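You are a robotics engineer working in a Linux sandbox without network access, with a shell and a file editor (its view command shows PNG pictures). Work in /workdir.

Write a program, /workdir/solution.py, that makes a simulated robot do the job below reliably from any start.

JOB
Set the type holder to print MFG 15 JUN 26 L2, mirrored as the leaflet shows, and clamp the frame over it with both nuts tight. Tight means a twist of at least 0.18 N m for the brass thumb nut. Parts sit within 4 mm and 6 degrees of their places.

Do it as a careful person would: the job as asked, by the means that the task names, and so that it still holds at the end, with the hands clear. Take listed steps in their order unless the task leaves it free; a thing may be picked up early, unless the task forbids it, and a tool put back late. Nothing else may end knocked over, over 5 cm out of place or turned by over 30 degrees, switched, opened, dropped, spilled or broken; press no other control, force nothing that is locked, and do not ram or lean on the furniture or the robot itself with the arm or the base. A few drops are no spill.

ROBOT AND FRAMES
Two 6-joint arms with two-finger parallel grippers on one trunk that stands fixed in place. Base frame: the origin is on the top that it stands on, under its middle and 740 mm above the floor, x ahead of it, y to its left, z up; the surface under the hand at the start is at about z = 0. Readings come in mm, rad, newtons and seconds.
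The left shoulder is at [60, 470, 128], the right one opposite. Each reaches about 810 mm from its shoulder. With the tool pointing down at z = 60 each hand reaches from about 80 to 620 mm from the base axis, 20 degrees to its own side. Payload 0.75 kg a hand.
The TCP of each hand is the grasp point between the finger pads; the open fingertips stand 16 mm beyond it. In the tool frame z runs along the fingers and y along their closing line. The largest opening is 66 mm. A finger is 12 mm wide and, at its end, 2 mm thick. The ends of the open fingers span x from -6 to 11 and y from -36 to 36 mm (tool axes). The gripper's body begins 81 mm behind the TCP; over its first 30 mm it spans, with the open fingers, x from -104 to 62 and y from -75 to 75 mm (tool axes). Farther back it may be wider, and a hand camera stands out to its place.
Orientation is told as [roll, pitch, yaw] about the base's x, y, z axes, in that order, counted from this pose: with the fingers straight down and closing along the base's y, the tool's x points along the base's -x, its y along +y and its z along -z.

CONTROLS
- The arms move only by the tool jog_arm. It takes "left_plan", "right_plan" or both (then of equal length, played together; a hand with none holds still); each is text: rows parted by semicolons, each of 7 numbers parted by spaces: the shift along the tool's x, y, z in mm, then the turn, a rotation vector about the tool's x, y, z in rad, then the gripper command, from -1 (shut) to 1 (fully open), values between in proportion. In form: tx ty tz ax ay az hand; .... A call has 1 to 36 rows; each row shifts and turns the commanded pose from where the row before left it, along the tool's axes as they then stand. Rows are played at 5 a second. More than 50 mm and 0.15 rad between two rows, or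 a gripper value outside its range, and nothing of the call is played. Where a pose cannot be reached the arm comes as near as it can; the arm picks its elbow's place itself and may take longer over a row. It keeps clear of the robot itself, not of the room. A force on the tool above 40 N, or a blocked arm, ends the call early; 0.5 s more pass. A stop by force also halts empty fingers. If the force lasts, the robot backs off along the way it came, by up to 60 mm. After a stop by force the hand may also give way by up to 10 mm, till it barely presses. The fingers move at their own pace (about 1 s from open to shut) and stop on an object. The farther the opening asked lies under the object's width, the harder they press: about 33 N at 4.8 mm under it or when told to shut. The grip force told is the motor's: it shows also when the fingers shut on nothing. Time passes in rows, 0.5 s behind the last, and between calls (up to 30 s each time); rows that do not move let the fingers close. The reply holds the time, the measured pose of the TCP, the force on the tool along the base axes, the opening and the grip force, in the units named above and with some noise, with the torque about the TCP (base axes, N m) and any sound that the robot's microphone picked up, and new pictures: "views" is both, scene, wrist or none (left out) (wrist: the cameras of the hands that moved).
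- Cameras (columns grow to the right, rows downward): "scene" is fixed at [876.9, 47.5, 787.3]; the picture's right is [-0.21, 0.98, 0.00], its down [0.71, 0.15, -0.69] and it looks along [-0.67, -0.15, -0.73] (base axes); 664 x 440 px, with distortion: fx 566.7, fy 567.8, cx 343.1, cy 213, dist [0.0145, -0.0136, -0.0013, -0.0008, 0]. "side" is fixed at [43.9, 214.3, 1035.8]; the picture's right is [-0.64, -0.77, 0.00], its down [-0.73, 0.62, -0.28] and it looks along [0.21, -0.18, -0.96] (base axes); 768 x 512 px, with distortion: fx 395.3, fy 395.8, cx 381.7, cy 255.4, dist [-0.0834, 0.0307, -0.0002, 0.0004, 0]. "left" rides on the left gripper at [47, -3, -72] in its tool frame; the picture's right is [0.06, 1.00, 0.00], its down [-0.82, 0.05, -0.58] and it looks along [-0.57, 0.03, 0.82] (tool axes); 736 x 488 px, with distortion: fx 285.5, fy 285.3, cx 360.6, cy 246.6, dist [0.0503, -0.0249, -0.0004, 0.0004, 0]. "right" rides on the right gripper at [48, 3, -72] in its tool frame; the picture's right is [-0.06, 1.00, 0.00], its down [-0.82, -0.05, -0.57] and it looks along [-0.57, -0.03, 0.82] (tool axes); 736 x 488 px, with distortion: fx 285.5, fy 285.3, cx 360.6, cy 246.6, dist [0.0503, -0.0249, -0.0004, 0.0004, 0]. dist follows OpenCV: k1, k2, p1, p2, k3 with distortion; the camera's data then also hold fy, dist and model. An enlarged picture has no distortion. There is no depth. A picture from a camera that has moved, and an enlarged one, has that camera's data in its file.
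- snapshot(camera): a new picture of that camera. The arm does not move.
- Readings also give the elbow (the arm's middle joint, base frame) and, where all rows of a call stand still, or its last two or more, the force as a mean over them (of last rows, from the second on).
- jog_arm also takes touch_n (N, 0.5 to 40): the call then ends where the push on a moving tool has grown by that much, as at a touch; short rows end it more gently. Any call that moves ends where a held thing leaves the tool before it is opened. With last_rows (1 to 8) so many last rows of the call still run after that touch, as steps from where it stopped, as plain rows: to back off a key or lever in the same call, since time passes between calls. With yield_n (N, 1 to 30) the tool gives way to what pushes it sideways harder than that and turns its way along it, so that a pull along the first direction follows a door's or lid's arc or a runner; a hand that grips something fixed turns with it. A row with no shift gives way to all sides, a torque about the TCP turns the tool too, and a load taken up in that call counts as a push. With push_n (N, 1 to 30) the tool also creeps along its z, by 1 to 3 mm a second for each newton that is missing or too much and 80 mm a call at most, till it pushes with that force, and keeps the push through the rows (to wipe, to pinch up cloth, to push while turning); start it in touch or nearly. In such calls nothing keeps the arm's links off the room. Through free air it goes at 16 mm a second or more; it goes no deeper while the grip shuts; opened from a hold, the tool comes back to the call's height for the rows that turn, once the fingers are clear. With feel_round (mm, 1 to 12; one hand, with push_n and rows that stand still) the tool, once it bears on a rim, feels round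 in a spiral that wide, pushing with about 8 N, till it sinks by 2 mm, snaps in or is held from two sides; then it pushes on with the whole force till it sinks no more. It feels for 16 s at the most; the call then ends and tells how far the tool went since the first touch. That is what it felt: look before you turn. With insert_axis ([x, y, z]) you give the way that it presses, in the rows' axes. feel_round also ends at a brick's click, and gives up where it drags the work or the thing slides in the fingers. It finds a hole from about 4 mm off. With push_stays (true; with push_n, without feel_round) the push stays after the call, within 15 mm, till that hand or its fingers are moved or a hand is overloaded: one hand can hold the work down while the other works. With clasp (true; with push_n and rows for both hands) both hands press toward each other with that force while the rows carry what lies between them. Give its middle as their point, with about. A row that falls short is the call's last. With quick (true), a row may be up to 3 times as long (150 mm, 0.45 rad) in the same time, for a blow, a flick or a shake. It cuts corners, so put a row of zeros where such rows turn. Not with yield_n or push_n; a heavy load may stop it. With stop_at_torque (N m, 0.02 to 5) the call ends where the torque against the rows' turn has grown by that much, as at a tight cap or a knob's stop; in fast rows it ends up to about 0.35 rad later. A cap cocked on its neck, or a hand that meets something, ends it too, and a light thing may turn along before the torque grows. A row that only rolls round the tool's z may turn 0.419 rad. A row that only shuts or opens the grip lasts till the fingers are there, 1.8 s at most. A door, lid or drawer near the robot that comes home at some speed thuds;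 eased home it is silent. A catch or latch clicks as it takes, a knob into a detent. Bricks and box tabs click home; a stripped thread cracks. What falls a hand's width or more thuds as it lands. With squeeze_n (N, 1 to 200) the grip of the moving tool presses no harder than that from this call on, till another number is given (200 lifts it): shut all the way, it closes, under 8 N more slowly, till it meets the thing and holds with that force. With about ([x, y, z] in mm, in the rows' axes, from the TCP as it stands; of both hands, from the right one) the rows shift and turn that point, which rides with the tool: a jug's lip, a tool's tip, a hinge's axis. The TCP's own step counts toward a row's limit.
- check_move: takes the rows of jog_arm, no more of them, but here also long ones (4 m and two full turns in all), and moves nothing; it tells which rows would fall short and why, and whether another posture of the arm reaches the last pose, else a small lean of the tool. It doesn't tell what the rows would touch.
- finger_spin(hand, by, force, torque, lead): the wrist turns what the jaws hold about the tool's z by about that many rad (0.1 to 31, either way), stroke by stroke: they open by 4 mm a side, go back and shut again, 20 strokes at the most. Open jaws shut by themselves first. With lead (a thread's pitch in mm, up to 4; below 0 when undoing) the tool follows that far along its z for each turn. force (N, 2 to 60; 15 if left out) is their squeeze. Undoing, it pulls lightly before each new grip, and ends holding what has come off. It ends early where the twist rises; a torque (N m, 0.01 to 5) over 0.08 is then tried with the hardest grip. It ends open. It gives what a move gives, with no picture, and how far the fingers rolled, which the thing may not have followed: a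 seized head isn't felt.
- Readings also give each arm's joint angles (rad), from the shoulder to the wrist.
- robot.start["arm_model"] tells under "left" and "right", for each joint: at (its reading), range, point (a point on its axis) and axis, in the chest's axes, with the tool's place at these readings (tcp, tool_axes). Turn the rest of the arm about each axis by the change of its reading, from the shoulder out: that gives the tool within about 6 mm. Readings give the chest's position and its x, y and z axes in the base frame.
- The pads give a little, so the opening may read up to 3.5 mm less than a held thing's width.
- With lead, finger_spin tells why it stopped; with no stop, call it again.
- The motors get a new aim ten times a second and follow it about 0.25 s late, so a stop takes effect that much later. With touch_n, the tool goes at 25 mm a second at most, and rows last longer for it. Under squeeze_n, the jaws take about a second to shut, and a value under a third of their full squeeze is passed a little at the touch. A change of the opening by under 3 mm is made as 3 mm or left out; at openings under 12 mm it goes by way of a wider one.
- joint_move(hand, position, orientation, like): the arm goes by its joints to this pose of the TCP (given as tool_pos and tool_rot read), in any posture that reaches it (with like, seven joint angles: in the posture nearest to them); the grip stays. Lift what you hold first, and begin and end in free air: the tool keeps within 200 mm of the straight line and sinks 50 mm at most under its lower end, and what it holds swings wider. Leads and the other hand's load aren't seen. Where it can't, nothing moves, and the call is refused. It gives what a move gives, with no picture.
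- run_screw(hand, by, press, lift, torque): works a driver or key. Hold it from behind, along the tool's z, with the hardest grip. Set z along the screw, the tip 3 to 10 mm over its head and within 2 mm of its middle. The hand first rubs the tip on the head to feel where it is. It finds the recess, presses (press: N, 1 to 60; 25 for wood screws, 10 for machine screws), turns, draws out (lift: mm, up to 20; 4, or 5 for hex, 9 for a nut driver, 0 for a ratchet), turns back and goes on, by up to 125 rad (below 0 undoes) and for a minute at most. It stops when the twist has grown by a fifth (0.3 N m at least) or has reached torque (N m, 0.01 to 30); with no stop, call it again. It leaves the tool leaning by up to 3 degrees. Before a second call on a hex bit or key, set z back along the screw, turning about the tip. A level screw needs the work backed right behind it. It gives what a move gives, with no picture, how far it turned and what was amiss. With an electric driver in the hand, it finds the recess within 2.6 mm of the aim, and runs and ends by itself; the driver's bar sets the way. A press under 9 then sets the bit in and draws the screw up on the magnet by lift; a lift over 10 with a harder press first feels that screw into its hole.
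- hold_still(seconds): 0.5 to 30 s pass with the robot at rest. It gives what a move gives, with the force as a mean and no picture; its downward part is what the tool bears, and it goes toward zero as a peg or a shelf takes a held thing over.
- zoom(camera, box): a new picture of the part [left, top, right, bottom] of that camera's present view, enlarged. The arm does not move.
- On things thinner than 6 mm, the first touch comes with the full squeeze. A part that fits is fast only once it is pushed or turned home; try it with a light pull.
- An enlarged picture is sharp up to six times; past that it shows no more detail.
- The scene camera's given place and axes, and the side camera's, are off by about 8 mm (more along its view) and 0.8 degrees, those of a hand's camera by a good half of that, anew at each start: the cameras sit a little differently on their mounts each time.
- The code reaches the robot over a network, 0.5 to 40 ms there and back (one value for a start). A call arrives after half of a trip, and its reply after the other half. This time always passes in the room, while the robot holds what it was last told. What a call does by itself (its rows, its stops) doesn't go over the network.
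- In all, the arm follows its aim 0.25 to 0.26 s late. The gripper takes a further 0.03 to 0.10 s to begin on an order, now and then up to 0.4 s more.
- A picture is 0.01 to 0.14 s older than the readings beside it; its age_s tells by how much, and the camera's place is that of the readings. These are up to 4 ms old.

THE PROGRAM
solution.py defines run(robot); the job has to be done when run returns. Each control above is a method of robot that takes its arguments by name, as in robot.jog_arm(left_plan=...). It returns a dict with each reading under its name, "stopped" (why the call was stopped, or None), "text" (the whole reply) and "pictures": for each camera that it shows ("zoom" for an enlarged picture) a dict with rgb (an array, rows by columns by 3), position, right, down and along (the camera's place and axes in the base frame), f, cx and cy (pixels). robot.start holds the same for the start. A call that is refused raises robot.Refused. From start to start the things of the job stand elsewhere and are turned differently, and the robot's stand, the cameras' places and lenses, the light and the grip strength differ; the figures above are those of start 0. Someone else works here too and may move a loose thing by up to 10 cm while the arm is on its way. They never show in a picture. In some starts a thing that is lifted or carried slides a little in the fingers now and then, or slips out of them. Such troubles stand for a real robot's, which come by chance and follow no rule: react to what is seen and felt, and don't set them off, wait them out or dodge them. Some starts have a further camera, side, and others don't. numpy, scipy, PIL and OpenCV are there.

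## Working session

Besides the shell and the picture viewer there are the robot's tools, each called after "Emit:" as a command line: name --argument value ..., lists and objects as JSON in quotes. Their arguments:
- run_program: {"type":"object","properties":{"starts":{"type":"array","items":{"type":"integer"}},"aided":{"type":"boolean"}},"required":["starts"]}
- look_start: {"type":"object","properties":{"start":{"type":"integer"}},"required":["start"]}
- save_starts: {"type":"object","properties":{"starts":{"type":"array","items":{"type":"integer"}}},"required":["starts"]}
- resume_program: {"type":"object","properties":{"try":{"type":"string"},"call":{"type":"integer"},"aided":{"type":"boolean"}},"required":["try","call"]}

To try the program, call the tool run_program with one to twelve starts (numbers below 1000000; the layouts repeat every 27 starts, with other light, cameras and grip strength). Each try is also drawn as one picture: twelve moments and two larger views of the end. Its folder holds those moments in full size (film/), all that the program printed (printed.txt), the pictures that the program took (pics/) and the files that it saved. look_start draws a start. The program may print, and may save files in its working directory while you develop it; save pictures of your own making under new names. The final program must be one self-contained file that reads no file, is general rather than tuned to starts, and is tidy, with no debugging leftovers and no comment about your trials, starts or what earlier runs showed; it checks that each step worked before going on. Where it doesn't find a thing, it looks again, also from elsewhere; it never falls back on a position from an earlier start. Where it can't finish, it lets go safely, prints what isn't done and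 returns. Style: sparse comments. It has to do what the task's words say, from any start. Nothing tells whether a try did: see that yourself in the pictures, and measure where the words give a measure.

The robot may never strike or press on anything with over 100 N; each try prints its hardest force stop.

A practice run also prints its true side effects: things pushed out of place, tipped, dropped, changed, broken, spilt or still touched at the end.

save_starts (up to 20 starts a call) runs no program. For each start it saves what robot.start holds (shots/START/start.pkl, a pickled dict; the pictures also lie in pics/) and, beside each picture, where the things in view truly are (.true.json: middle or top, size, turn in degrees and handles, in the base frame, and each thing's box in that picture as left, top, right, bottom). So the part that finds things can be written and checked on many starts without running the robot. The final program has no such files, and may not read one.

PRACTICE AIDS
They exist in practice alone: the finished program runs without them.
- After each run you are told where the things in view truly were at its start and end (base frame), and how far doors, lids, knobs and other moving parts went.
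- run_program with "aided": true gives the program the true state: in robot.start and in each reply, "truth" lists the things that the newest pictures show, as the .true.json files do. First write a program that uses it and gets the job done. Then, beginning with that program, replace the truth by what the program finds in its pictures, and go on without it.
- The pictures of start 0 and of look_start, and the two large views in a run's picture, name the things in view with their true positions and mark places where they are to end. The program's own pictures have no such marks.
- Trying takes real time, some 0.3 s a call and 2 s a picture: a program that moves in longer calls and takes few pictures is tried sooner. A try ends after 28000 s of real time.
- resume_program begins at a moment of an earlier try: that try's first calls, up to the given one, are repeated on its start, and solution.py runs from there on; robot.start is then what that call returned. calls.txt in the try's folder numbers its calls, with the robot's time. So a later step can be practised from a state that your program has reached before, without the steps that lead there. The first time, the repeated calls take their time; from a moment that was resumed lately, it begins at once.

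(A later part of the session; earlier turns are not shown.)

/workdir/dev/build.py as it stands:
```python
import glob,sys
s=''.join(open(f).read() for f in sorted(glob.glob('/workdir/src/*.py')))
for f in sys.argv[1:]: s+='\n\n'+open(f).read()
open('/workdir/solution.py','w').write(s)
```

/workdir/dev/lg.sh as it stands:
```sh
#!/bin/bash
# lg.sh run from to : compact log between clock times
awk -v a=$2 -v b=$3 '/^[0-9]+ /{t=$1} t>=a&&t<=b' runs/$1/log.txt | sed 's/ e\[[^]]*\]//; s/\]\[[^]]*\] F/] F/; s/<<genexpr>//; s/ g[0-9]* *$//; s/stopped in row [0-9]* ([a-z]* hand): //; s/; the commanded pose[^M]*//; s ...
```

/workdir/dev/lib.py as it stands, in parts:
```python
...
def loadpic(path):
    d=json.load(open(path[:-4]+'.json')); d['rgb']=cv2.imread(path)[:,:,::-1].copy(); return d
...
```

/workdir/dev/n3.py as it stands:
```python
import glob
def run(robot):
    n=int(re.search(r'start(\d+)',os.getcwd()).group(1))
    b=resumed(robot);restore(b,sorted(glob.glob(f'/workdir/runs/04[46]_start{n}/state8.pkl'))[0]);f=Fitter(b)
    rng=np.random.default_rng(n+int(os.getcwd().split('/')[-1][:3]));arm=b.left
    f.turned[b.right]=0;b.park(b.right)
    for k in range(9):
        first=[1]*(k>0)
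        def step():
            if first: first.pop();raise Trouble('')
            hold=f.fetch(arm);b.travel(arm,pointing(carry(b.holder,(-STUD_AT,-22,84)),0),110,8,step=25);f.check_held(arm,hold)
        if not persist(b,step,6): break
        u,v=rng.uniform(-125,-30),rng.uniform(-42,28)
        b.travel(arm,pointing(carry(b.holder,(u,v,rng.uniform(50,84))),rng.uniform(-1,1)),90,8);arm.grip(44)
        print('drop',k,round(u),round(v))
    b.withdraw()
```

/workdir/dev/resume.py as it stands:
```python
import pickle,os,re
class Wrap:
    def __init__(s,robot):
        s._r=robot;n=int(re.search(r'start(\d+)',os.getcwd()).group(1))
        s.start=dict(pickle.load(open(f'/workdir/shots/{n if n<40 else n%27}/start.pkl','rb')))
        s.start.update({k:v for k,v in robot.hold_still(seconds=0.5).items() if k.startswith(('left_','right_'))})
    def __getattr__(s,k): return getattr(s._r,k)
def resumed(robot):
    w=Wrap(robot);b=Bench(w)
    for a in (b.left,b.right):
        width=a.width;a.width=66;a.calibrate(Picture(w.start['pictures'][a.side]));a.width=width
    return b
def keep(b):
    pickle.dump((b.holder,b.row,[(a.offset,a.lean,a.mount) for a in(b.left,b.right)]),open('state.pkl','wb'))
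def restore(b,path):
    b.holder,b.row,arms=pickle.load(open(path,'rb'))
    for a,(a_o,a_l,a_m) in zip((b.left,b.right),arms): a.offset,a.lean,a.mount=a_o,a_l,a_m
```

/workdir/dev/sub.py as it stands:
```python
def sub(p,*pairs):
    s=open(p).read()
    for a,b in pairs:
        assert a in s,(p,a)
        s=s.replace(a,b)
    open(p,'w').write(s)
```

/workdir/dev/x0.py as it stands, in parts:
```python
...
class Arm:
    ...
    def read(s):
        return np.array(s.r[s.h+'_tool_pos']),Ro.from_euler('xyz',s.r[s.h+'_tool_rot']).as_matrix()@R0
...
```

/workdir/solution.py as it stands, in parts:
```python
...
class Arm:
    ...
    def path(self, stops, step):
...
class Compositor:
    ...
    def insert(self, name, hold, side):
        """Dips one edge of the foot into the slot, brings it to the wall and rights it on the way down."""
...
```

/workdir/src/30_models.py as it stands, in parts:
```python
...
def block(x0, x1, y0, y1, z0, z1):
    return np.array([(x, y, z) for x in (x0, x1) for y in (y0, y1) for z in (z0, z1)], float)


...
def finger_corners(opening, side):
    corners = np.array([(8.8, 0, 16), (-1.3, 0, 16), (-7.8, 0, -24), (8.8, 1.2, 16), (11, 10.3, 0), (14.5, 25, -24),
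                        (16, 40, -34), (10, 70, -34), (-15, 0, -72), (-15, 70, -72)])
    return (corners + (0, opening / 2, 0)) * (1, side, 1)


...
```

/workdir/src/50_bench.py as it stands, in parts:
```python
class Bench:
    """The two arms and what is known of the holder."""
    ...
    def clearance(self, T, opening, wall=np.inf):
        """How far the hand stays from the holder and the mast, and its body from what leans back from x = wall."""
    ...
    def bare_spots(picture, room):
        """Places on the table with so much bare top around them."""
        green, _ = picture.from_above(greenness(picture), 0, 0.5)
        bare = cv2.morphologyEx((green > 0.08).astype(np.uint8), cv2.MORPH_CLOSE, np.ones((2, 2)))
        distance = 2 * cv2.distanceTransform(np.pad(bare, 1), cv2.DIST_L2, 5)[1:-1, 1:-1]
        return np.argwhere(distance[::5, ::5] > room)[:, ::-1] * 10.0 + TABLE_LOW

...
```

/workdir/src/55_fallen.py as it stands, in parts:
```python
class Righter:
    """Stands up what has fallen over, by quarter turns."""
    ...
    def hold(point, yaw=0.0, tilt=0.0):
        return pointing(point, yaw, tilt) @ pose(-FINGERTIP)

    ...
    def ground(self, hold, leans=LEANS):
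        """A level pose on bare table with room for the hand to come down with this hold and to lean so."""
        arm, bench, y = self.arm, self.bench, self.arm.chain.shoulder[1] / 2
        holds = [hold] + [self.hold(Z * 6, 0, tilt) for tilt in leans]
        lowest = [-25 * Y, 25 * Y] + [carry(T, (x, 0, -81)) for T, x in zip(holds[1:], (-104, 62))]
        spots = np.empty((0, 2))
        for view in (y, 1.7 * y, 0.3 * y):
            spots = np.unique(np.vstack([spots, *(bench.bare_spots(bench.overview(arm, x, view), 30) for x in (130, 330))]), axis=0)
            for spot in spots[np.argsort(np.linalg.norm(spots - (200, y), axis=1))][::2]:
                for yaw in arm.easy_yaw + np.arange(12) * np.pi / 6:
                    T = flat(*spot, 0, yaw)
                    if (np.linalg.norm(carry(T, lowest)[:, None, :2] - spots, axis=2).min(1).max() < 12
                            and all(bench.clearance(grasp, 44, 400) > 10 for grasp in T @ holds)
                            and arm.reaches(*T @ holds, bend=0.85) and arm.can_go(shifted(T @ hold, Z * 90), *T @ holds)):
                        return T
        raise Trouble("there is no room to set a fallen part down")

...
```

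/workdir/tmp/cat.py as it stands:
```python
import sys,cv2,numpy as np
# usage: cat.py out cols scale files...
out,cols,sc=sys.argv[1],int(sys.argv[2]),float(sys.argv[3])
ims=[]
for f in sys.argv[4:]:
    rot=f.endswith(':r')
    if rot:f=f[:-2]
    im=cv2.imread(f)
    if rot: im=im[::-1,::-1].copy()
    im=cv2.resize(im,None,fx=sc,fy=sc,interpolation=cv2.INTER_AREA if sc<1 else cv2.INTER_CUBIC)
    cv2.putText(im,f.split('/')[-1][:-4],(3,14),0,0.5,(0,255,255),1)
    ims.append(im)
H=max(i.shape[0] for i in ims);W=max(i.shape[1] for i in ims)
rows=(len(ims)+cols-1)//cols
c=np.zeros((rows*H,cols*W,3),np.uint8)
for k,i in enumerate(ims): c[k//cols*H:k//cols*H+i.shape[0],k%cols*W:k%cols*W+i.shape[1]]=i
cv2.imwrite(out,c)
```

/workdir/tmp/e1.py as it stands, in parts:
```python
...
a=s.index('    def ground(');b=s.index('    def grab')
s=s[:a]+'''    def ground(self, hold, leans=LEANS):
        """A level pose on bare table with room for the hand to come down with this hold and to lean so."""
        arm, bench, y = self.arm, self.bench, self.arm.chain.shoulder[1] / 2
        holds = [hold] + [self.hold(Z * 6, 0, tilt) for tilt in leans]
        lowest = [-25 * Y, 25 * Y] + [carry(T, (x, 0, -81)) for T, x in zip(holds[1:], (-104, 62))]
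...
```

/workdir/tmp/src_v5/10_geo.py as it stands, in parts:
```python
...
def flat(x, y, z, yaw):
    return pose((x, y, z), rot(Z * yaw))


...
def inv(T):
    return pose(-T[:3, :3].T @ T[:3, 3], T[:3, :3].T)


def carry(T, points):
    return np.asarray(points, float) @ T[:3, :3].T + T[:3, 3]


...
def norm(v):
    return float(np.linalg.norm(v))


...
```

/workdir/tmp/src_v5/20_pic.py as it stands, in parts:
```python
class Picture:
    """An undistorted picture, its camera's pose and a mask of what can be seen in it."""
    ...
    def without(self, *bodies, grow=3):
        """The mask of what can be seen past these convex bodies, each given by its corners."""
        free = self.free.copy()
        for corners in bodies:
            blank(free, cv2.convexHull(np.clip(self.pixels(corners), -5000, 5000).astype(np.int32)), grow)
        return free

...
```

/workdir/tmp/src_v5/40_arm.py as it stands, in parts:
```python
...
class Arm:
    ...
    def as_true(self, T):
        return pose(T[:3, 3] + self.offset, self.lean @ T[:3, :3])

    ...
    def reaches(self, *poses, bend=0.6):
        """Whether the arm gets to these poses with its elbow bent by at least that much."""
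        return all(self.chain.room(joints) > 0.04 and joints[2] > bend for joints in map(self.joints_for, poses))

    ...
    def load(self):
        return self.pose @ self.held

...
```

```bash
cd /workdir; dev/lg.sh 054_start67 721 790 150 | grep -v "rescue<" | tail -24; grep -n "snapshot" runs/054_start67/calls.txt | sed -n 8,22p; ls runs/054_start67/pics | grep png | sed -n 1,40p | tr '\n' ' '
```

```text
751 l settle<travel at[123.1 5.7 86.3] miss[-0.9 0.7 -2.2] F[-0.4 -0.2 -5.1] w44.4
 fit36 find_nuts<pick s0.79 n55 d[-1.2 -1.1 -1. ][0. 0. 0.] H:[-56.8 -109.6 -26. ] [0. 0. 90.2]
752 l settle<pick at[130.2 -1.2 42.8] miss[3.2 -4.1 1.3] F[0. -1.6 2.5] w44.4
753 l settle<pick at[126.5 3.7 39.6] miss[-0.5 0.8 -1.9] F[2.7 -11.6 -2.2] w44.4
 fit37 pick<fetch s0.73 n76 d[0.5 -0.6 0.4][-0. 0. 0.] H:[-56.2 -109.1 -25.6] [-0.1 -0. 90.2]
754 l settle<take at[127.5 0.7 30.5] miss[0. -1.6 3.6] F[0.1 -1.2 2.4] w44.4
756 l settle<take at[128.6 2.2 26.2] miss[1.1 -0.1 -0.7] F[0.3 0.2 1.9] w44.4
757 l settle<take at[127.5 1.5 18.3] miss[0. -0.8 0.4] F[0.7 -0.9 3.6] w44.4
758 l take<pick at[127.8 2. 17.8] miss[0.3 -0.3 -0.1] F[1.1 -1.3 5.2] w24.6
759 l take<pick at[127.2 4.1 28.7] miss[-0.3 1.8 -3.2] F[0.9 0.4 -5.9] w24.6
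 fit38 upside_down<pick s0.90 n72 d[-0.3 -0.1 0.9][-0. -0. -0.] H:[-56.1 -109.5 -24.7] [0. -0. 90.2]
764 l travel<overview at[141.3 234.8 242.7] miss[-3.2 -1.8 2.7] F[1.5 -6.1 2. ] w24.6
766 l travel<overview at[323.2 232.9 239.5] miss[1.2 1.1 -0.5] F[-7.3 4.6 -4.5] w24.6
770 l travel<overview at[114.4 382.8 242.7] miss[3.2 -1.6 2.7] F[3.9 0.3 2.6] w24.6
773 l travel<overview at[338.9 397.2 236.5] miss[2.1 -8.1 -3.5] F[-6.2 0.2 -5.6] w24.6
777 l travel<overview at[134.1 66. 237.4] miss[-0.5 0.2 -2.6] F[-0.9 9.9 -6.2] w24.6
780 l travel<overview at[352.6 87. 240.6] miss[2.7 -2.7 0.6] F[-9. 11.2 -7. ] w24.6
!! there is no room to set a fallen part down
!!! there is no room to set a fallen part down
785 l travel<put_down at[127.5 1.1 39. ] miss[-0.2 -1.1 2.7] F[1.2 -1.5 2.8] w24.6
786 l lower<put_down at[127.4 1.1 33. ] miss[-0.1 -0. -1. ] F[-0.1 -0.6 2.6] w24.6
788 l lower<put_down at[127.7 0.9 26.6] miss[0.2 -0.2 -2.4] F[-0.1 -0.5 2.9] w24.6
789 l lower<put_down at[127.7 1.5 21.5] miss[0.2 0.4 -2.5] F[0.1 -1.5 2.8] w24.6
790 l lower<put_down at[127.7 1. 17.9] miss[0.2 -0.1 -1.1] F[-1. -2.2 8.4] w24.6
62:62 74.8 s snapshot
67:67 78.9 s snapshot
75:75 92.6 s snapshot
92:92 109.9 s snapshot
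95:95 112.4 s snapshot
104:104 127.9 s snapshot
119:119 146.0 s snapshot
123:123 149.2 s snapshot
131:131 163.1 s snapshot
147:147 181.3 s snapshot
153:153 186.4 s snapshot
164:164 203.9 s snapshot
179:179 219.0 s snapshot
183:183 222.1 s snapshot
192:192 237.6 s snapshot
446_zoom.png 450_right.png 451_zoom.png 453_right.png 454_zoom.png 458_right.png 461_zoom.png 464_zoom.png 485_zoom.png 487_zoom.png 495_zoom.png 501_left.png 502_zoom.png 505_right.png 507_right.png 509_right.png 510_zoom.png 512_right.png 514_right.png 515_zoom.png 520_zoom.png 523_zoom.png 531_left.png 533_left.png 535_left.png 537_left.png 540_left.png 542_left.png 554_left.png 555_zoom.png 559_right.png 561_right.png 563_right.png 564_zoom.png 566_right.png 568_right.png 569_zoom.png 573_zoom.png 576_zoom.png 583_left.png 
```

```bash
cd /workdir; P=runs/054_start67/pics; python3 tmp/cat.py tmp/a.png 3 0.55 $P/531_left.png $P/533_left.png $P/535_left.png $P/537_left.png $P/540_left.png $P/542_left.png
```

```text
(no output)
```

View /workdir/tmp/a.png

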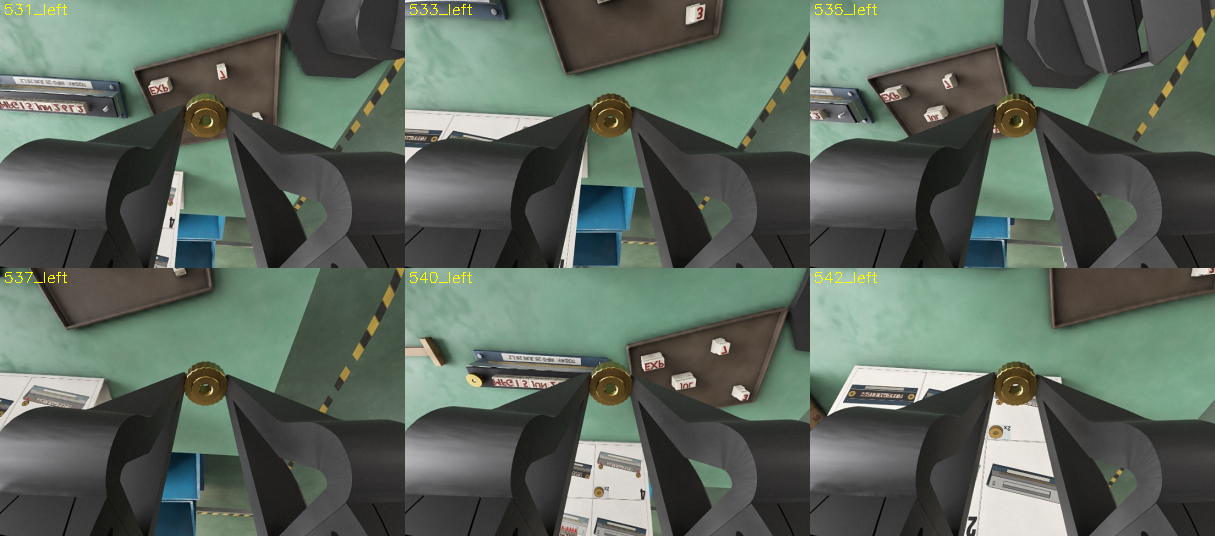

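```bash
cd /workdir; cat > tmp/g2.py <<'EOF'
exec(open('/workdir/dev/lib.py').read())
class R: pass
r=R();r.start=pickle.load(open('/workdir/shots/13/start.pkl','rb'))
b=Bench(r);b.holder,b.row,arms=pickle.load(open('/workdir/runs/054_start67/state8.pkl','rb'))
arm=b.left;arm.offset,arm.lean,arm.mount=arms[0]
S=[]
for n in (531,533,535,537,540,542):
    p=Picture(loadpic(f'/workdir/runs/054_start67/pics/{n}_left.png'))
    p.camera=arm.as_true(p.told@inv(arm.told_mount))@arm.mount
    P=p.camera@inv(arm.mount)
    p.free=p.without(*(carry(P,finger_corners(24.6,s)) for s in(-1,1)))
    p.free=p.without(carry(b.holder, block(-126, 126, -40, 40, -36, -28)),carry(b.holder, block(-126, 126, -22, 22, -28, 18)), grow=0)
    S.append(b.bare_spots(p,30))
spots=np.unique(np.vstack(S),axis=0)
g=Righter(b,arm);holds=[g.hold(Z*2.5)]+[g.hold(Z*6,0,t) for t in g.LEANS]
lowest=[-25*Y,25*Y]+[carry(T,(x,0,-81)) for T,x in zip(holds[1:],(-104,62))]
print(np.array(lowest))
im=np.zeros((640,1100,3),np.uint8)
for spot in spots:
    best=0
    for yaw in arm.easy_yaw+np.arange(12)*np.pi/6:
        T=flat(*spot,0,yaw);k=0
        if all(b.clearance(x,44,400)>10 for x in T@holds):
            k=1
            if arm.reaches(*T@holds,bend=0.85):
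                k=2
                if np.linalg.norm(carry(T,lowest)[:,None,:2]-spots,axis=2).min(1).max()<12: k=3
        best=max(best,k)
    cv2.circle(im,(int(spot[1]+560),int(spot[0]+40)),4,[(90,90,90),(0,0,255),(0,255,255),(0,255,0)][best],-1)
cv2.imwrite('/workdir/tmp/a.png',im[:,300:])
EOF
time python3 tmp/g2.py
```

```text
[[  -0.    -25.     -0.  ]
 [   0.     25.      0.  ]
 [ 144.02    0.     22.37]
 [-110.69    0.     29.55]]
real	0m8.780s
user	0m8.392s
sys	0m0.091s
```

View /workdir/tmp/a.png

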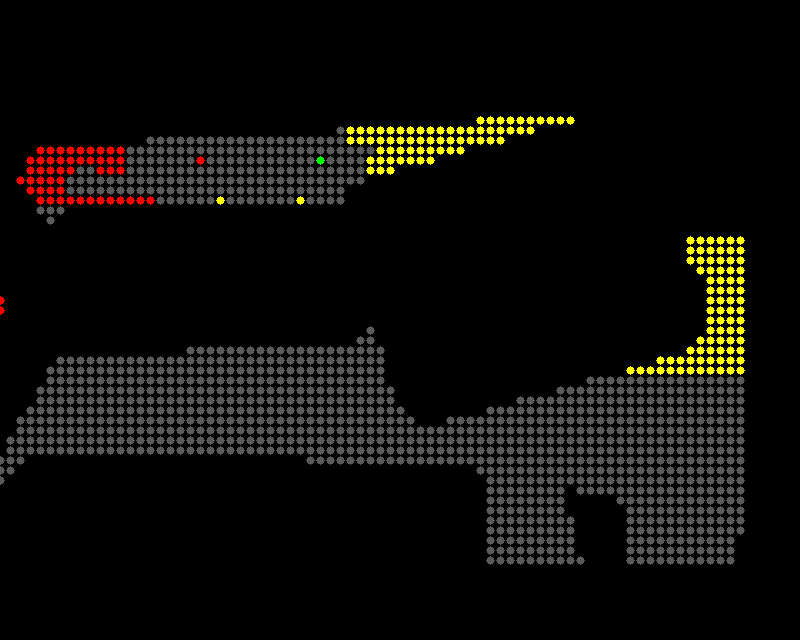

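```bash
cd /workdir; cat > tmp/e1.py <<'EOF'
import sys,re
sys.path.insert(0,'dev')
from sub import sub
sub('src/55_fallen.py',
('''axis=1))][::2]:
                for yaw in arm.easy_yaw''','''axis=1))][::2]:
                near = spots[abs(spots[:, 1] - spot[1]) < 130]
                wall = np.clip(min(near[near[:, 1] == strip, 0].max() for strip in set(near[:, 1])) + 30, 400, 460)
                for yaw in arm.easy_yaw'''),
('''bench.clearance(grasp, 44, 400) > 10''','''bench.clearance(grasp, 44, wall) > 10'''))
EOF
python3 tmp/e1.py; python3 dev/build.py dev/resume.py dev/n3.py dev/debug.py; sed -i 's/rng=np.random.default_rng(n+int(os.getcwd().split(.\/.)\[-1\]\[:3\]))/rng=np.random.default_rng(n+54)/' solution.py; grep -n "default_rng(n" solution.py
```

```text
2032:    rng=np.random.default_rng(n+54);arm=b.left
```

Emit:
resume_program --try "046_start67" --call 397

```text
start 67: the program ran to its end; ended at 1161 s after 348 calls; force stops 0; side effects: wj type nut2 on the floor; picture: runs/055_start67/film.png
truly, at the start (base frame, mm): mfg type middle [269.0, 305.0, 19.0], turned -74.0 degrees; figure one type middle [178.0, 218.0, 19.0], turned -74.0 degrees; figure five type middle [248.0, 178.0, 19.0], turned -74.0 degrees; june type middle [199.0, 345.0, 19.0], turned -74.0 degrees; figure two type middle [145.0, 329.0, 19.0], turned -74.0 degrees; figure six type middle [301.0, 194.0, 19.0], turned -74.0 degrees; letter l type middle [215.0, 289.0, 19.0], turned -74.0 degrees; figure two type middle [285.0, 249.0, 19.0], turned -74.0 degrees; clamp frame middle [207.0, -344.0, 17.0], turned -87.0 degrees; brass thumb nut middle [314.0, -436.0, 6.0], turned 171.0 degrees; brass thumb nut middle [321.0, -183.0, 6.0], turned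 -36.0 degrees; figure three type middle [252.0, 361.0, 19.0], turned -74.0 degrees; july type middle [231.0, 234.0, 19.0], turned -74.0 degrees; type case middle [223.0, 261.0, 6.0], turned -74.0 degrees; figure seven type middle [161.0, 273.0, 19.0], turned -74.0 degrees; exp type middle [194.0, 162.0, 19.0], turned -74.0 degrees
truly, at the end (base frame, mm): mfg type middle [235.0, -111.0, 39.0], turned -90.0 degrees; figure one type middle [235.0, -86.0, 39.0], turned -90.0 degrees; figure five type middle [235.0, -72.0, 39.0], turned -90.0 degrees; june type middle [235.0, -47.0, 39.0], turned -90.0 degrees; figure two type middle [235.0, -22.0, 39.0], turned -90.0 degrees; figure six type middle [235.0, -8.0, 39.0], turned -90.0 degrees; letter l type middle [235.0, 6.0, 39.0], turned -90.0 degrees; figure two type middle [235.0, 20.0, 39.0], turned -90.0 degrees; clamp frame middle [234.0, -49.0, 39.0], turned -90.0 degrees; brass thumb nut middle [235.0, -162.0, 47.0], turned 75.0 degrees; brass thumb nut middle [-1696.0, -233.0, -727.0], turned 5.0 degrees; figure three type middle [252.0, 361.0, 19.0], turned -74.0 degrees; frame rest middle [207.0, -344.0, 7.0], turned -87.0 degrees; july type middle [231.0, 233.0, 19.0], turned -74.0 degrees; figure seven type middle [161.0, 273.0, 19.0], turned -74.0 degrees; type case middle [223.0, 261.0, 6.0], turned -74.0 degrees
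drop 0 -65 -21
722  
drop 1 -69 14
761  
884  the nut lay upside down
drop 2 -105 -40
925  
drop 3 -35 -13
976  
1011  no loose nut was found
1048  no loose nut was found
1085  no loose nut was found
1121  no loose nut was found
1158  no loose nut was found
```

```bash
cd /workdir; python3 dev/build.py dev/debug.py
```

```text
(no output)
```

Emit:
run_program --starts '[118,119,120,125,127,108,109,111,114,121,123,126]'

```text
start 118: the program ran to its end; ended at 939 s after 517 calls; force stops 0; side effects: none; picture: runs/056_start118/film.png
truly, at the start (base frame, mm): mfg type middle [256.0, 246.0, 19.0], turned -120.0 degrees; figure one type middle [130.0, 253.0, 19.0], turned -120.0 degrees; figure five type middle [149.0, 174.0, 19.0], turned -120.0 degrees; june type middle [237.0, 324.0, 19.0], turned -120.0 degrees; figure two type middle [189.0, 353.0, 19.0], turned -120.0 degrees; figure six type middle [197.0, 146.0, 19.0], turned -120.0 degrees; letter l type middle [208.0, 274.0, 19.0], turned -120.0 degrees; figure two type middle [227.0, 196.0, 19.0], turned -120.0 degrees; clamp frame middle [238.0, -322.0, 17.0], turned -99.0 degrees; brass thumb nut middle [354.0, -16.0, 6.0], turned -74.0 degrees; brass thumb nut middle [380.0, -119.0, 6.0], turned -117.0 degrees; figure three type middle [285.0, 296.0, 19.0], turned -120.0 degrees; leaflet middle [563.0, -46.0, 133.0], turned -101.0 degrees; july type middle [178.0, 224.0, 19.0], turned -120.0 degrees; exp type middle [101.0, 203.0, 19.0], turned -120.0 degrees; type case middle [193.0, 249.0, 6.0], turned -120.0 degrees
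truly, at the end (base frame, mm): mfg type middle [285.0, -61.0, 39.0], turned -90.0 degrees; figure one type middle [285.0, -36.0, 39.0], turned -90.0 degrees; figure five type middle [285.0, -22.0, 39.0], turned -90.0 degrees; june type middle [285.0, 3.0, 39.0], turned -90.0 degrees; figure two type middle [285.0, 28.0, 39.0], turned -90.0 degrees; figure six type middle [285.0, 42.0, 39.0], turned -90.0 degrees; letter l type middle [285.0, 56.0, 39.0], turned -90.0 degrees; figure two type middle [285.0, 72.0, 39.0], turned -90.0 degrees; clamp frame middle [286.0, 0.0, 39.0], turned -90.0 degrees; brass thumb nut middle [285.0, 112.0, 47.0], turned -109.0 degrees; brass thumb nut middle [285.0, -112.0, 47.0], turned -139.0 degrees; figure three type middle [285.0, 296.0, 19.0], turned -120.0 degrees; figure seven type middle [159.0, 303.0, 19.0], turned -120.0 degrees; frame rest middle [238.0, -322.0, 7.0], turned -99.0 degrees; july type middle [178.0, 224.0, 19.0], turned -120.0 degrees; type case middle [193.0, 249.0, 6.0], turned -120.0 degrees
390 take<pick SLIP [ 378. -118.   30.]
390

start 119: the program ran to its end; ended at 974 s after 549 calls; force stops 0; side effects: none; picture: runs/056_start119/film.png
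truly, at the start (base frame, mm): mfg type middle [259.0, 252.0, 19.0], turned -111.0 degrees; figure one type middle [134.0, 238.0, 19.0], turned -111.0 degrees; figure five type middle [165.0, 164.0, 19.0], turned -111.0 degrees; june type middle [227.0, 327.0, 19.0], turned -111.0 degrees; figure two type middle [175.0, 347.0, 19.0], turned -111.0 degrees; figure six type middle [218.0, 144.0, 19.0], turned -111.0 degrees; letter l type middle [207.0, 272.0, 19.0], turned -111.0 degrees; figure two type middle [238.0, 198.0, 19.0], turned -111.0 degrees; clamp frame middle [263.0, -333.0, 17.0], turned -81.0 degrees; brass thumb nut middle [174.0, -79.0, 6.0], turned -83.0 degrees; brass thumb nut middle [298.0, -74.0, 6.0], turned -166.0 degrees; leaflet middle [494.0, -102.0, 133.0], turned -77.0 degrees; figure three type middle [280.0, 307.0, 19.0], turned -111.0 degrees; july type middle [186.0, 218.0, 19.0], turned -111.0 degrees; type case middle [196.0, 245.0, 6.0], turned -111.0 degrees; figure seven type middle [154.0, 292.0, 19.0], turned -111.0 degrees
truly, at the end (base frame, mm): mfg type middle [235.0, -111.0, 39.0], turned -90.0 degrees; figure one type middle [235.0, -86.0, 39.0], turned -90.0 degrees; figure five type middle [235.0, -72.0, 39.0], turned -90.0 degrees; june type middle [235.0, -47.0, 39.0], turned -90.0 degrees; figure two type middle [235.0, -22.0, 39.0], turned -90.0 degrees; figure six type middle [235.0, -7.0, 39.0], turned -89.0 degrees; letter l type middle [235.0, 7.0, 39.0], turned -89.0 degrees; figure two type middle [235.0, 21.0, 39.0], turned -89.0 degrees; clamp frame middle [235.0, -51.0, 39.0], turned -90.0 degrees; brass thumb nut middle [235.0, -162.0, 47.0], turned -162.0 degrees; brass thumb nut middle [235.0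, 62.0, 47.0], turned -174.0 degrees; figure three type middle [280.0, 307.0, 19.0], turned -111.0 degrees; frame rest middle [263.0, -333.0, 7.0], turned -81.0 degrees; figure seven type middle [154.0, 292.0, 19.0], turned -111.0 degrees; type case middle [196.0, 245.0, 6.0], turned -111.0 degrees; july type middle [186.0, 218.0, 19.0], turned -111.0 degrees

start 120: the program ran to its end; ended at 872 s after 473 calls; force stops 0; side effects: none; picture: runs/056_start120/film.png
truly, at the start (base frame, mm): mfg type middle [283.0, 245.0, 19.0], turned -96.0 degrees; figure one type middle [165.0, 199.0, 19.0], turned -96.0 degrees; figure five type middle [215.0, 136.0, 19.0], turned -96.0 degrees; june type middle [233.0, 309.0, 19.0], turned -96.0 degrees; figure two type middle [178.0, 315.0, 19.0], turned -96.0 degrees; figure six type middle [270.0, 130.0, 19.0], turned -96.0 degrees; letter l type middle [227.0, 251.0, 19.0], turned -96.0 degrees; figure two type middle [277.0, 187.0, 19.0], turned -96.0 degrees; clamp frame middle [267.0, -286.0, 17.0], turned -115.0 degrees; brass thumb nut middle [55.0, -181.0, 6.0], turned 65.0 degrees; brass thumb nut middle [301.0, -8.0, 6.0], turned -39.0 degrees; leaflet middle [468.0, 30.0, 133.0], turned -92.0 degrees; figure three type middle [289.0, 303.0, 19.0], turned -96.0 degrees; exp type middle [159.0, 142.0, 19.0], turned -96.0 degrees; july type middle [221.0, 193.0, 19.0], turned -96.0 degrees; figure seven type middle [172.0, 257.0, 19.0], turned -96.0 degrees
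truly, at the end (base frame, mm): mfg type middle [185.0, -111.0, 39.0], turned -90.0 degrees; figure one type middle [185.0, -86.0, 39.0], turned -90.0 degrees; figure five type middle [185.0, -72.0, 39.0], turned -90.0 degrees; june type middle [185.0, -47.0, 39.0], turned -90.0 degrees; figure two type middle [185.0, -22.0, 39.0], turned -90.0 degrees; figure six type middle [185.0, -8.0, 39.0], turned -90.0 degrees; letter l type middle [185.0, 6.0, 39.0], turned -90.0 degrees; figure two type middle [185.0, 20.0, 39.0], turned -90.0 degrees; clamp frame middle [185.0, -51.0, 39.0], turned -90.0 degrees; brass thumb nut middle [185.0, -162.0, 47.0], turned 135.0 degrees; brass thumb nut middle [185.0, 62.0, 47.0], turned 40.0 degrees; figure three type middle [289.0, 303.0, 19.0], turned -96.0 degrees; figure seven type middle [172.0, 257.0, 19.0], turned -96.0 degrees; frame rest middle [267.0, -286.0, 7.0], turned -115.0 degrees; type case middle [224.0, 222.0, 6.0], turned -96.0 degrees; july type middle [221.0, 193.0, 19.0], turned -96.0 degrees

start 125: the program ran to its end; ended at 973 s after 532 calls; force stops 0; side effects: none; picture: runs/056_start125/film.png
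truly, at the start (base frame, mm): mfg type middle [299.0, 313.0, 19.0], turned -75.0 degrees; figure one type middle [205.0, 228.0, 19.0], turned -75.0 degrees; figure five type middle [275.0, 186.0, 19.0], turned -75.0 degrees; june type middle [229.0, 354.0, 19.0], turned -75.0 degrees; figure two type middle [175.0, 340.0, 19.0], turned -75.0 degrees; figure six type middle [329.0, 201.0, 19.0], turned -75.0 degrees; letter l type middle [244.0, 298.0, 19.0], turned -75.0 degrees; figure two type middle [314.0, 257.0, 19.0], turned -75.0 degrees; clamp frame middle [354.0, -308.0, 17.0], turned -88.0 degrees; brass thumb nut middle [183.0, -199.0, 6.0], turned -60.0 degrees; brass thumb nut middle [321.0, -69.0, 6.0], turned 88.0 degrees; leaflet middle [515.0, 16.0, 133.0], turned -90.0 degrees; july type middle [260.0, 242.0, 19.0], turned -75.0 degrees; figure three type middle [284.0, 369.0, 19.0], turned -75.0 degrees; figure seven type middle [190.0, 284.0, 19.0], turned -75.0 degrees; type case middle [252.0, 270.0, 6.0], turned -75.0 degrees
truly, at the end (base frame, mm): mfg type middle [235.0, -111.0, 39.0], turned -90.0 degrees; figure one type middle [235.0, -86.0, 39.0], turned -90.0 degrees; figure five type middle [235.0, -72.0, 39.0], turned -90.0 degrees; june type middle [235.0, -47.0, 39.0], turned -90.0 degrees; figure two type middle [235.0, -22.0, 39.0], turned -90.0 degrees; figure six type middle [235.0, -8.0, 39.0], turned -90.0 degrees; letter l type middle [235.0, 6.0, 39.0], turned -90.0 degrees; figure two type middle [235.0, 20.0, 39.0], turned -90.0 degrees; clamp frame middle [235.0, -51.0, 39.0], turned -90.0 degrees; brass thumb nut middle [235.0, -162.0, 47.0], turned -106.0 degrees; brass thumb nut middle [235.0, 62.0, 47.0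], turned -113.0 degrees; figure three type middle [284.0, 369.0, 19.0], turned -75.0 degrees; figure seven type middle [190.0, 284.0, 19.0], turned -75.0 degrees; july type middle [260.0, 242.0, 19.0], turned -75.0 degrees; type case middle [252.0, 270.0, 6.0], turned -75.0 degrees; frame rest middle [354.0, -308.0, 7.0], turned -88.0 degrees
221  6 has slid in the fingers

start 127: the program ran to its end; ended at 882 s after 467 calls; force stops 0; side effects: none; picture: runs/056_start127/film.png
truly, at the start (base frame, mm): mfg type middle [290.0, 248.0, 19.0], turned -116.0 degrees; figure one type middle [164.0, 245.0, 19.0], turned -116.0 degrees; figure five type middle [189.0, 168.0, 19.0], turned -116.0 degrees; june type middle [265.0, 325.0, 19.0], turned -116.0 degrees; figure two type middle [215.0, 349.0, 19.0], turned -116.0 degrees; figure six type middle [239.0, 144.0, 19.0], turned -116.0 degrees; letter l type middle [240.0, 273.0, 19.0], turned -116.0 degrees; figure two type middle [265.0, 196.0, 19.0], turned -116.0 degrees; clamp frame middle [327.0, -362.0, 17.0], turned -83.0 degrees; brass thumb nut middle [109.0, 0.0, 6.0], turned -96.0 degrees; brass thumb nut middle [192.0, -230.0, 6.0], turned 132.0 degrees; leaflet middle [496.0, 33.0, 133.0], turned -88.0 degrees; july type middle [214.0, 220.0, 19.0], turned -116.0 degrees; figure three type middle [315.0, 300.0, 19.0], turned -116.0 degrees; type case middle [227.0, 247.0, 6.0], turned -116.0 degrees; figure seven type middle [189.0, 297.0, 19.0], turned -116.0 degrees
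truly, at the end (base frame, mm): mfg type middle [235.0, -111.0, 39.0], turned -90.0 degrees; figure one type middle [235.0, -86.0, 39.0], turned -90.0 degrees; figure five type middle [235.0, -72.0, 39.0], turned -90.0 degrees; june type middle [235.0, -47.0, 39.0], turned -90.0 degrees; figure two type middle [235.0, -22.0, 39.0], turned -90.0 degrees; figure six type middle [235.0, -8.0, 39.0], turned -90.0 degrees; letter l type middle [235.0, 6.0, 39.0], turned -90.0 degrees; figure two type middle [235.0, 21.0, 39.0], turned -90.0 degrees; clamp frame middle [235.0, -51.0, 39.0], turned -90.0 degrees; brass thumb nut middle [235.0, 62.0, 47.0], turned -118.0 degrees; brass thumb nut middle [235.0, -162.0, 47.0], turned -164.0 degrees; figure seven type middle [189.0, 297.0, 19.0], turned -116.0 degrees; figure three type middle [315.0, 300.0, 19.0], turned -116.0 degrees; frame rest middle [328.0, -361.0, 7.0], turned -83.0 degrees; july type middle [214.0, 220.0, 19.0], turned -116.0 degrees; type case middle [227.0, 246.0, 6.0], turned -116.0 degrees
611  the nut wasn't seen clearly

start 108: the program ran to its end; ended at 923 s after 618 calls; force stops 0; side effects: none; picture: runs/056_start108/film.png
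truly, at the start (base frame, mm): mfg type middle [237.0, 238.0, 19.0], turned -81.0 degrees; figure one type middle [135.0, 163.0, 19.0], turned -81.0 degrees; figure five type middle [200.0, 114.0, 19.0], turned -81.0 degrees; june type middle [173.0, 286.0, 19.0], turned -81.0 degrees; figure two type middle [117.0, 278.0, 19.0], turned -81.0 degrees; figure six type middle [255.0, 123.0, 19.0], turned -81.0 degrees; letter l type middle [182.0, 229.0, 19.0], turned -81.0 degrees; figure two type middle [246.0, 180.0, 19.0], turned -81.0 degrees; clamp frame middle [365.0, -340.0, 17.0], turned -101.0 degrees; brass thumb nut middle [166.0, -306.0, 6.0], turned 48.0 degrees; brass thumb nut middle [260.0, -358.0, 6.0], turned 91.0 degrees; leaflet middle [524.0, 52.0, 133.0], turned -105.0 degrees; figure three type middle [228.0, 295.0, 19.0], turned -81.0 degrees; july type middle [191.0, 172.0, 19.0], turned -81.0 degrees; type case middle [186.0, 200.0, 6.0], turned -81.0 degrees; figure seven type middle [126.0, 220.0, 19.0], turned -81.0 degrees
truly, at the end (base frame, mm): mfg type middle [285.0, -111.0, 39.0], turned -90.0 degrees; figure one type middle [285.0, -86.0, 39.0], turned -90.0 degrees; figure five type middle [285.0, -72.0, 39.0], turned -90.0 degrees; june type middle [285.0, -47.0, 39.0], turned -90.0 degrees; figure two type middle [285.0, 20.0, 39.0], turned -90.0 degrees; figure six type middle [285.0, -8.0, 39.0], turned -90.0 degrees; letter l type middle [285.0, 6.0, 39.0], turned -90.0 degrees; figure two type middle [285.0, -22.0, 39.0], turned -90.0 degrees; clamp frame middle [285.0, -51.0, 39.0], turned -90.0 degrees; brass thumb nut middle [323.0, 213.0, 6.0], turned 35.0 degrees; brass thumb nut middle [285.0, -162.0, 47.0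], turned 172.0 degrees; figure three type middle [228.0, 295.0, 19.0], turned -81.0 degrees; frame rest middle [364.0, -340.0, 7.0], turned -100.0 degrees; figure seven type middle [126.0, 220.0, 19.0], turned -81.0 degrees; type case middle [186.0, 200.0, 6.0], turned -81.0 degrees; july type middle [191.0, 172.0, 19.0], turned -81.0 degrees
608 travel<put_down SLIP [ 168. -300.   89.]
608  
643  the nut wasn't seen clearly
709  the nut isn't where it was
737  the nut isn't where it was
773 travel<start_thread SLIP [183.   6. 112.]
773  
875  the nut lay upside down
896  the nut isn't where it was
917  the nut isn't where it was
Not done: tightening the left nut: the nut isn't where it was.

start 109: the program ran to its end; ended at 1007 s after 549 calls; force stops 0; side effects: none; picture: runs/056_start109/film.png
truly, at the start (base frame, mm): mfg type middle [209.0, 279.0, 19.0], turned -73.0 degrees; figure one type middle [119.0, 191.0, 19.0], turned -73.0 degrees; figure five type middle [190.0, 152.0, 19.0], turned -73.0 degrees; june type middle [138.0, 318.0, 19.0], turned -73.0 degrees; figure two type middle [85.0, 301.0, 19.0], turned -73.0 degrees; figure six type middle [243.0, 168.0, 19.0], turned -73.0 degrees; letter l type middle [155.0, 263.0, 19.0], turned -73.0 degrees; figure two type middle [226.0, 224.0, 19.0], turned -73.0 degrees; clamp frame middle [256.0, -345.0, 17.0], turned -90.0 degrees; brass thumb nut middle [144.0, -135.0, 6.0], turned 90.0 degrees; brass thumb nut middle [34.0, -262.0, 6.0], turned -89.0 degrees; leaflet middle [454.0, 57.0, 133.0], turned -85.0 degrees; exp type middle [136.0, 135.0, 19.0], turned -73.0 degrees; july type middle [172.0, 207.0, 19.0], turned -73.0 degrees; figure three type middle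 [192.0, 335.0, 19.0], turned -73.0 degrees; type case middle [164.0, 235.0, 6.0], turned -73.0 degrees
truly, at the end (base frame, mm): mfg type middle [235.0, -111.0, 39.0], turned -90.0 degrees; figure one type middle [235.0, -86.0, 39.0], turned -90.0 degrees; figure five type middle [235.0, -72.0, 39.0], turned -90.0 degrees; june type middle [235.0, -47.0, 39.0], turned -90.0 degrees; figure two type middle [235.0, 20.0, 39.0], turned -91.0 degrees; figure six type middle [235.0, -8.0, 39.0], turned -90.0 degrees; letter l type middle [235.0, 6.0, 39.0], turned -90.0 degrees; figure two type middle [235.0, -22.0, 39.0], turned -90.0 degrees; clamp frame middle [235.0, -49.0, 39.0], turned -90.0 degrees; brass thumb nut middle [235.0, -162.0, 47.0], turned 84.0 degrees; brass thumb nut middle [235.0, 62.0, 47.0], turned -8.0 degrees; figure three type middle [192.0, 335.0, 19.0], turned -73.0 degrees; frame rest middle [256.0, -345.0, 7.0], turned -90.0 degrees; july type middle [172.0, 207.0, 19.0], turned -73.0 degrees; type case middle [164.0, 235.0, 6.0], turned -73.0 degrees; figure seven type middle [102.0, 246.0, 19.0], turned -73.0 degrees

start 111: the program ran to its end; ended at 950 s after 504 calls; force stops 0; side effects: none; picture: runs/056_start111/film.png
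truly, at the start (base frame, mm): mfg type middle [346.0, 297.0, 19.0], turned -97.0 degrees; figure one type middle [228.0, 253.0, 19.0], turned -97.0 degrees; figure five type middle [276.0, 188.0, 19.0], turned -97.0 degrees; june type middle [297.0, 361.0, 19.0], turned -97.0 degrees; figure two type middle [242.0, 368.0, 19.0], turned -97.0 degrees; figure six type middle [332.0, 182.0, 19.0], turned -97.0 degrees; letter l type middle [290.0, 303.0, 19.0], turned -97.0 degrees; figure two type middle [339.0, 239.0, 19.0], turned -97.0 degrees; clamp frame middle [311.0, -348.0, 17.0], turned -59.0 degrees; brass thumb nut middle [339.0, -58.0, 6.0], turned 25.0 degrees; brass thumb nut middle [341.0, -112.0, 6.0], turned 76.0 degrees; figure three type middle [353.0, 354.0, 19.0], turned -97.0 degrees; leaflet middle [552.0, 35.0, 133.0], turned -92.0 degrees; exp type middle [221.0, 195.0, 19.0], turned -97.0 degrees; type case middle [287.0, 275.0, 6.0], turned -97.0 degrees; figure seven type middle [235.0, 310.0, 19.0], turned -97.0 degrees
truly, at the end (base frame, mm): mfg type middle [285.0, -61.0, 39.0], turned -90.0 degrees; figure one type middle [285.0, -36.0, 39.0], turned -90.0 degrees; figure five type middle [285.0, -22.0, 39.0], turned -90.0 degrees; june type middle [285.0, 3.0, 39.0], turned -90.0 degrees; figure two type middle [285.0, 28.0, 39.0], turned -90.0 degrees; figure six type middle [285.0, 42.0, 39.0], turned -90.0 degrees; letter l type middle [285.0, 56.0, 39.0], turned -90.0 degrees; figure two type middle [285.0, 70.0, 39.0], turned -90.0 degrees; clamp frame middle [284.0, 0.0, 39.0], turned -90.0 degrees; brass thumb nut middle [285.0, 112.0, 47.0], turned 93.0 degrees; brass thumb nut middle [285.0, -112.0, 47.0], turned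 78.0 degrees; figure seven type middle [235.0, 310.0, 19.0], turned -97.0 degrees; july type middle [283.0, 246.0, 19.0], turned -97.0 degrees; frame rest middle [311.0, -349.0, 7.0], turned -59.0 degrees; type case middle [287.0, 275.0, 6.0], turned -97.0 degrees; figure three type middle [353.0, 354.0, 19.0], turned -97.0 degrees
667  the nut wasn't seen clearly

start 114: the program ran to its end; ended at 896 s after 494 calls; force stops 0; side effects: none; picture: runs/056_start114/film.png
truly, at the start (base frame, mm): mfg type middle [332.0, 339.0, 19.0], turned -107.0 degrees; figure one type middle [208.0, 317.0, 19.0], turned -107.0 degrees; figure five type middle [244.0, 245.0, 19.0], turned -107.0 degrees; june type middle [295.0, 411.0, 19.0], turned -107.0 degrees; figure two type middle [242.0, 428.0, 19.0], turned -107.0 degrees; figure six type middle [298.0, 228.0, 19.0], turned -107.0 degrees; letter l type middle [278.0, 356.0, 19.0], turned -107.0 degrees; figure two type middle [315.0, 284.0, 19.0], turned -107.0 degrees; clamp frame middle [334.0, -257.0, 17.0], turned -110.0 degrees; brass thumb nut middle [194.0, -76.0, 6.0], turned 152.0 degrees; brass thumb nut middle [152.0, -356.0, 6.0], turned 0.0 degrees; sealed box carton middle [600.0, -440.0, 65.0], turned -86.0 degrees; july type middle [261.0, 300.0, 19.0], turned -107.0 degrees; type case middle [270.0, 328.0, 6.0], turned -107.0 degrees; exp type middle [191.0, 261.0, 19.0], turned -107.0 degrees; figure three type middle [349.0, 395.0, 19.0], turned -107.0 degrees
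truly, at the end (base frame, mm): mfg type middle [285.0, -61.0, 39.0], turned -90.0 degrees; figure one type middle [285.0, -36.0, 39.0], turned -90.0 degrees; figure five type middle [285.0, -22.0, 39.0], turned -90.0 degrees; june type middle [285.0, 3.0, 39.0], turned -90.0 degrees; figure two type middle [285.0, 28.0, 39.0], turned -90.0 degrees; figure six type middle [285.0, 42.0, 39.0], turned -90.0 degrees; letter l type middle [285.0, 56.0, 39.0], turned -90.0 degrees; figure two type middle [285.0, 72.0, 39.0], turned -90.0 degrees; clamp frame middle [285.0, -1.0, 39.0], turned -90.0 degrees; brass thumb nut middle [285.0, 112.0, 47.0], turned -174.0 degrees; brass thumb nut middle [285.0, -112.0, 47.0], turned 110.0 degrees; july type middle [261.0, 300.0, 19.0], turned -107.0 degrees; figure seven type middle [225.0, 372.0, 19.0], turned -107.0 degrees; exp type middle [191.0, 261.0, 19.0], turned -107.0 degrees; type case middle [270.0, 328.0, 6.0], turned -107.0 degrees; figure three type middle [349.0, 395.0, 19.0], turned -107.0 degrees

start 121: the program ran to its end; ended at 888 s after 467 calls; force stops 0; side effects: none; picture: runs/056_start121/film.png
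truly, at the start (base frame, mm): mfg type middle [269.0, 305.0, 19.0], turned -74.0 degrees; figure one type middle [178.0, 218.0, 19.0], turned -74.0 degrees; figure five type middle [248.0, 178.0, 19.0], turned -74.0 degrees; june type middle [199.0, 345.0, 19.0], turned -74.0 degrees; figure two type middle [145.0, 329.0, 19.0], turned -74.0 degrees; figure six type middle [301.0, 194.0, 19.0], turned -74.0 degrees; letter l type middle [215.0, 289.0, 19.0], turned -74.0 degrees; figure two type middle [285.0, 249.0, 19.0], turned -74.0 degrees; clamp frame middle [207.0, -344.0, 17.0], turned -87.0 degrees; brass thumb nut middle [314.0, -436.0, 6.0], turned 171.0 degrees; brass thumb nut middle [321.0, -183.0, 6.0], turned -36.0 degrees; figure three type middle [252.0, 361.0, 19.0], turned -74.0 degrees; leaflet middle [538.0, -7.0, 133.0], turned -90.0 degrees; exp type middle [194.0, 162.0, 19.0], turned -74.0 degrees; july type middle [231.0, 234.0, 19.0], turned -74.0 degrees; type case middle [223.0, 261.0, 6.0], turned -74.0 degrees
truly, at the end (base frame, mm): mfg type middle [235.0, -111.0, 39.0], turned -90.0 degrees; figure one type middle [235.0, -86.0, 39.0], turned -90.0 degrees; figure five type middle [235.0, -72.0, 39.0], turned -90.0 degrees; june type middle [235.0, -47.0, 39.0], turned -90.0 degrees; figure two type middle [235.0, -22.0, 39.0], turned -90.0 degrees; figure six type middle [235.0, -8.0, 39.0], turned -90.0 degrees; letter l type middle [235.0, 6.0, 39.0], turned -90.0 degrees; figure two type middle [235.0, 20.0, 39.0], turned -90.0 degrees; clamp frame middle [235.0, -49.0, 39.0], turned -90.0 degrees; brass thumb nut middle [235.0, -162.0, 47.0], turned 152.0 degrees; brass thumb nut middle [235.0, 62.0, 47.0], turned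 31.0 degrees; figure three type middle [252.0, 361.0, 19.0], turned -74.0 degrees; frame rest middle [207.0, -344.0, 7.0], turned -87.0 degrees; july type middle [231.0, 234.0, 19.0], turned -74.0 degrees; figure seven type middle [161.0, 273.0, 19.0], turned -74.0 degrees; type case middle [223.0, 261.0, 6.0], turned -74.0 degrees

start 123: the program ran to its end; ended at 969 s after 540 calls; force stops 0; side effects: none; picture: runs/056_start123/film.png
truly, at the start (base frame, mm): mfg type middle [317.0, 315.0, 19.0], turned -72.0 degrees; figure one type middle [229.0, 225.0, 19.0], turned -72.0 degrees; figure five type middle [300.0, 187.0, 19.0], turned -72.0 degrees; june type middle [246.0, 352.0, 19.0], turned -72.0 degrees; figure two type middle [192.0, 335.0, 19.0], turned -72.0 degrees; figure six type middle [353.0, 205.0, 19.0], turned -72.0 degrees; letter l type middle [264.0, 297.0, 19.0], turned -72.0 degrees; figure two type middle [335.0, 260.0, 19.0], turned -72.0 degrees; clamp frame middle [348.0, -352.0, 17.0], turned -82.0 degrees; brass thumb nut middle [350.0, -42.0, 6.0], turned -1.0 degrees; brass thumb nut middle [125.0, -125.0, 6.0], turned -140.0 degrees; leaflet middle [546.0, -52.0, 133.0], turned -91.0 degrees; figure three type middle [299.0, 370.0, 19.0], turned -72.0 degrees; july type middle [282.0, 242.0, 19.0], turned -72.0 degrees; type case middle [273.0, 270.0, 6.0], turned -72.0 degrees; figure seven type middle [210.0, 280.0, 19.0], turned -72.0 degrees
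truly, at the end (base frame, mm): mfg type middle [235.0, -111.0, 39.0], turned -90.0 degrees; figure one type middle [235.0, -86.0, 39.0], turned -90.0 degrees; figure five type middle [235.0, -72.0, 39.0], turned -90.0 degrees; june type middle [235.0, -47.0, 39.0], turned -90.0 degrees; figure two type middle [235.0, -22.0, 39.0], turned -90.0 degrees; figure six type middle [235.0, -8.0, 39.0], turned -90.0 degrees; letter l type middle [235.0, 6.0, 39.0], turned -90.0 degrees; figure two type middle [235.0, 20.0, 39.0], turned -90.0 degrees; clamp frame middle [235.0, -51.0, 39.0], turned -90.0 degrees; brass thumb nut middle [235.0, 62.0, 47.0], turned 80.0 degrees; brass thumb nut middle [235.0, -162.0, 47.0], turned -35.0 degrees; figure seven type middle [210.0, 280.0, 19.0], turned -72.0 degrees; figure three type middle [299.0, 370.0, 19.0], turned -72.0 degrees; july type middle [282.0, 242.0, 19.0], turned -72.0 degrees; type case middle [273.0, 270.0, 6.0], turned -72.0 degrees; frame rest middle [348.0, -352.0, 7.0], turned -82.0 degrees
392  the nut wasn't seen clearly

start 126: the program ran to its end; ended at 934 s after 517 calls; force stops 0; side effects: none; picture: runs/056_start126/film.png
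truly, at the start (base frame, mm): mfg type middle [271.0, 261.0, 19.0], turned -96.0 degrees; figure one type middle [154.0, 215.0, 19.0], turned -96.0 degrees; figure five type middle [203.0, 151.0, 19.0], turned -96.0 degrees; june type middle [221.0, 324.0, 19.0], turned -96.0 degrees; figure two type middle [166.0, 330.0, 19.0], turned -96.0 degrees; figure six type middle [259.0, 145.0, 19.0], turned -96.0 degrees; letter l type middle [215.0, 266.0, 19.0], turned -96.0 degrees; figure two type middle [265.0, 203.0, 19.0], turned -96.0 degrees; clamp frame middle [220.0, -366.0, 17.0], turned -92.0 degrees; brass thumb nut middle [338.0, -127.0, 6.0], turned -105.0 degrees; brass thumb nut middle [200.0, -74.0, 6.0], turned -121.0 degrees; leaflet middle [498.0, 66.0, 133.0], turned -92.0 degrees; figure three type middle [277.0, 318.0, 19.0], turned -96.0 degrees; july type middle [209.0, 209.0, 19.0], turned -96.0 degrees; exp type middle [147.0, 157.0, 19.0], turned -96.0 degrees; figure seven type middle [160.0, 272.0, 19.0], turned -96.0 degrees
truly, at the end (base frame, mm): mfg type middle [285.0, -111.0, 39.0], turned -90.0 degrees; figure one type middle [285.0, -86.0, 39.0], turned -90.0 degrees; figure five type middle [285.0, -72.0, 39.0], turned -90.0 degrees; june type middle [285.0, -47.0, 39.0], turned -90.0 degrees; figure two type middle [285.0, 20.0, 39.0], turned -90.0 degrees; figure six type middle [285.0, -8.0, 39.0], turned -90.0 degrees; letter l type middle [285.0, 6.0, 39.0], turned -90.0 degrees; figure two type middle [285.0, -22.0, 39.0], turned -90.0 degrees; clamp frame middle [286.0, -50.0, 39.0], turned -90.0 degrees; brass thumb nut middle [285.0, -162.0, 47.0], turned -115.0 degrees; brass thumb nut middle [285.0, 62.0, 47.0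], turned 20.0 degrees; figure three type middle [277.0, 318.0, 19.0], turned -96.0 degrees; frame rest middle [221.0, -366.0, 7.0], turned -92.0 degrees; figure seven type middle [160.0, 272.0, 19.0], turned -96.0 degrees; july type middle [209.0, 209.0, 19.0], turned -96.0 degrees; type case middle [212.0, 238.0, 6.0], turned -96.0 degrees
655 travel<start_thread SLIP [260.  42. 116.]
655
```

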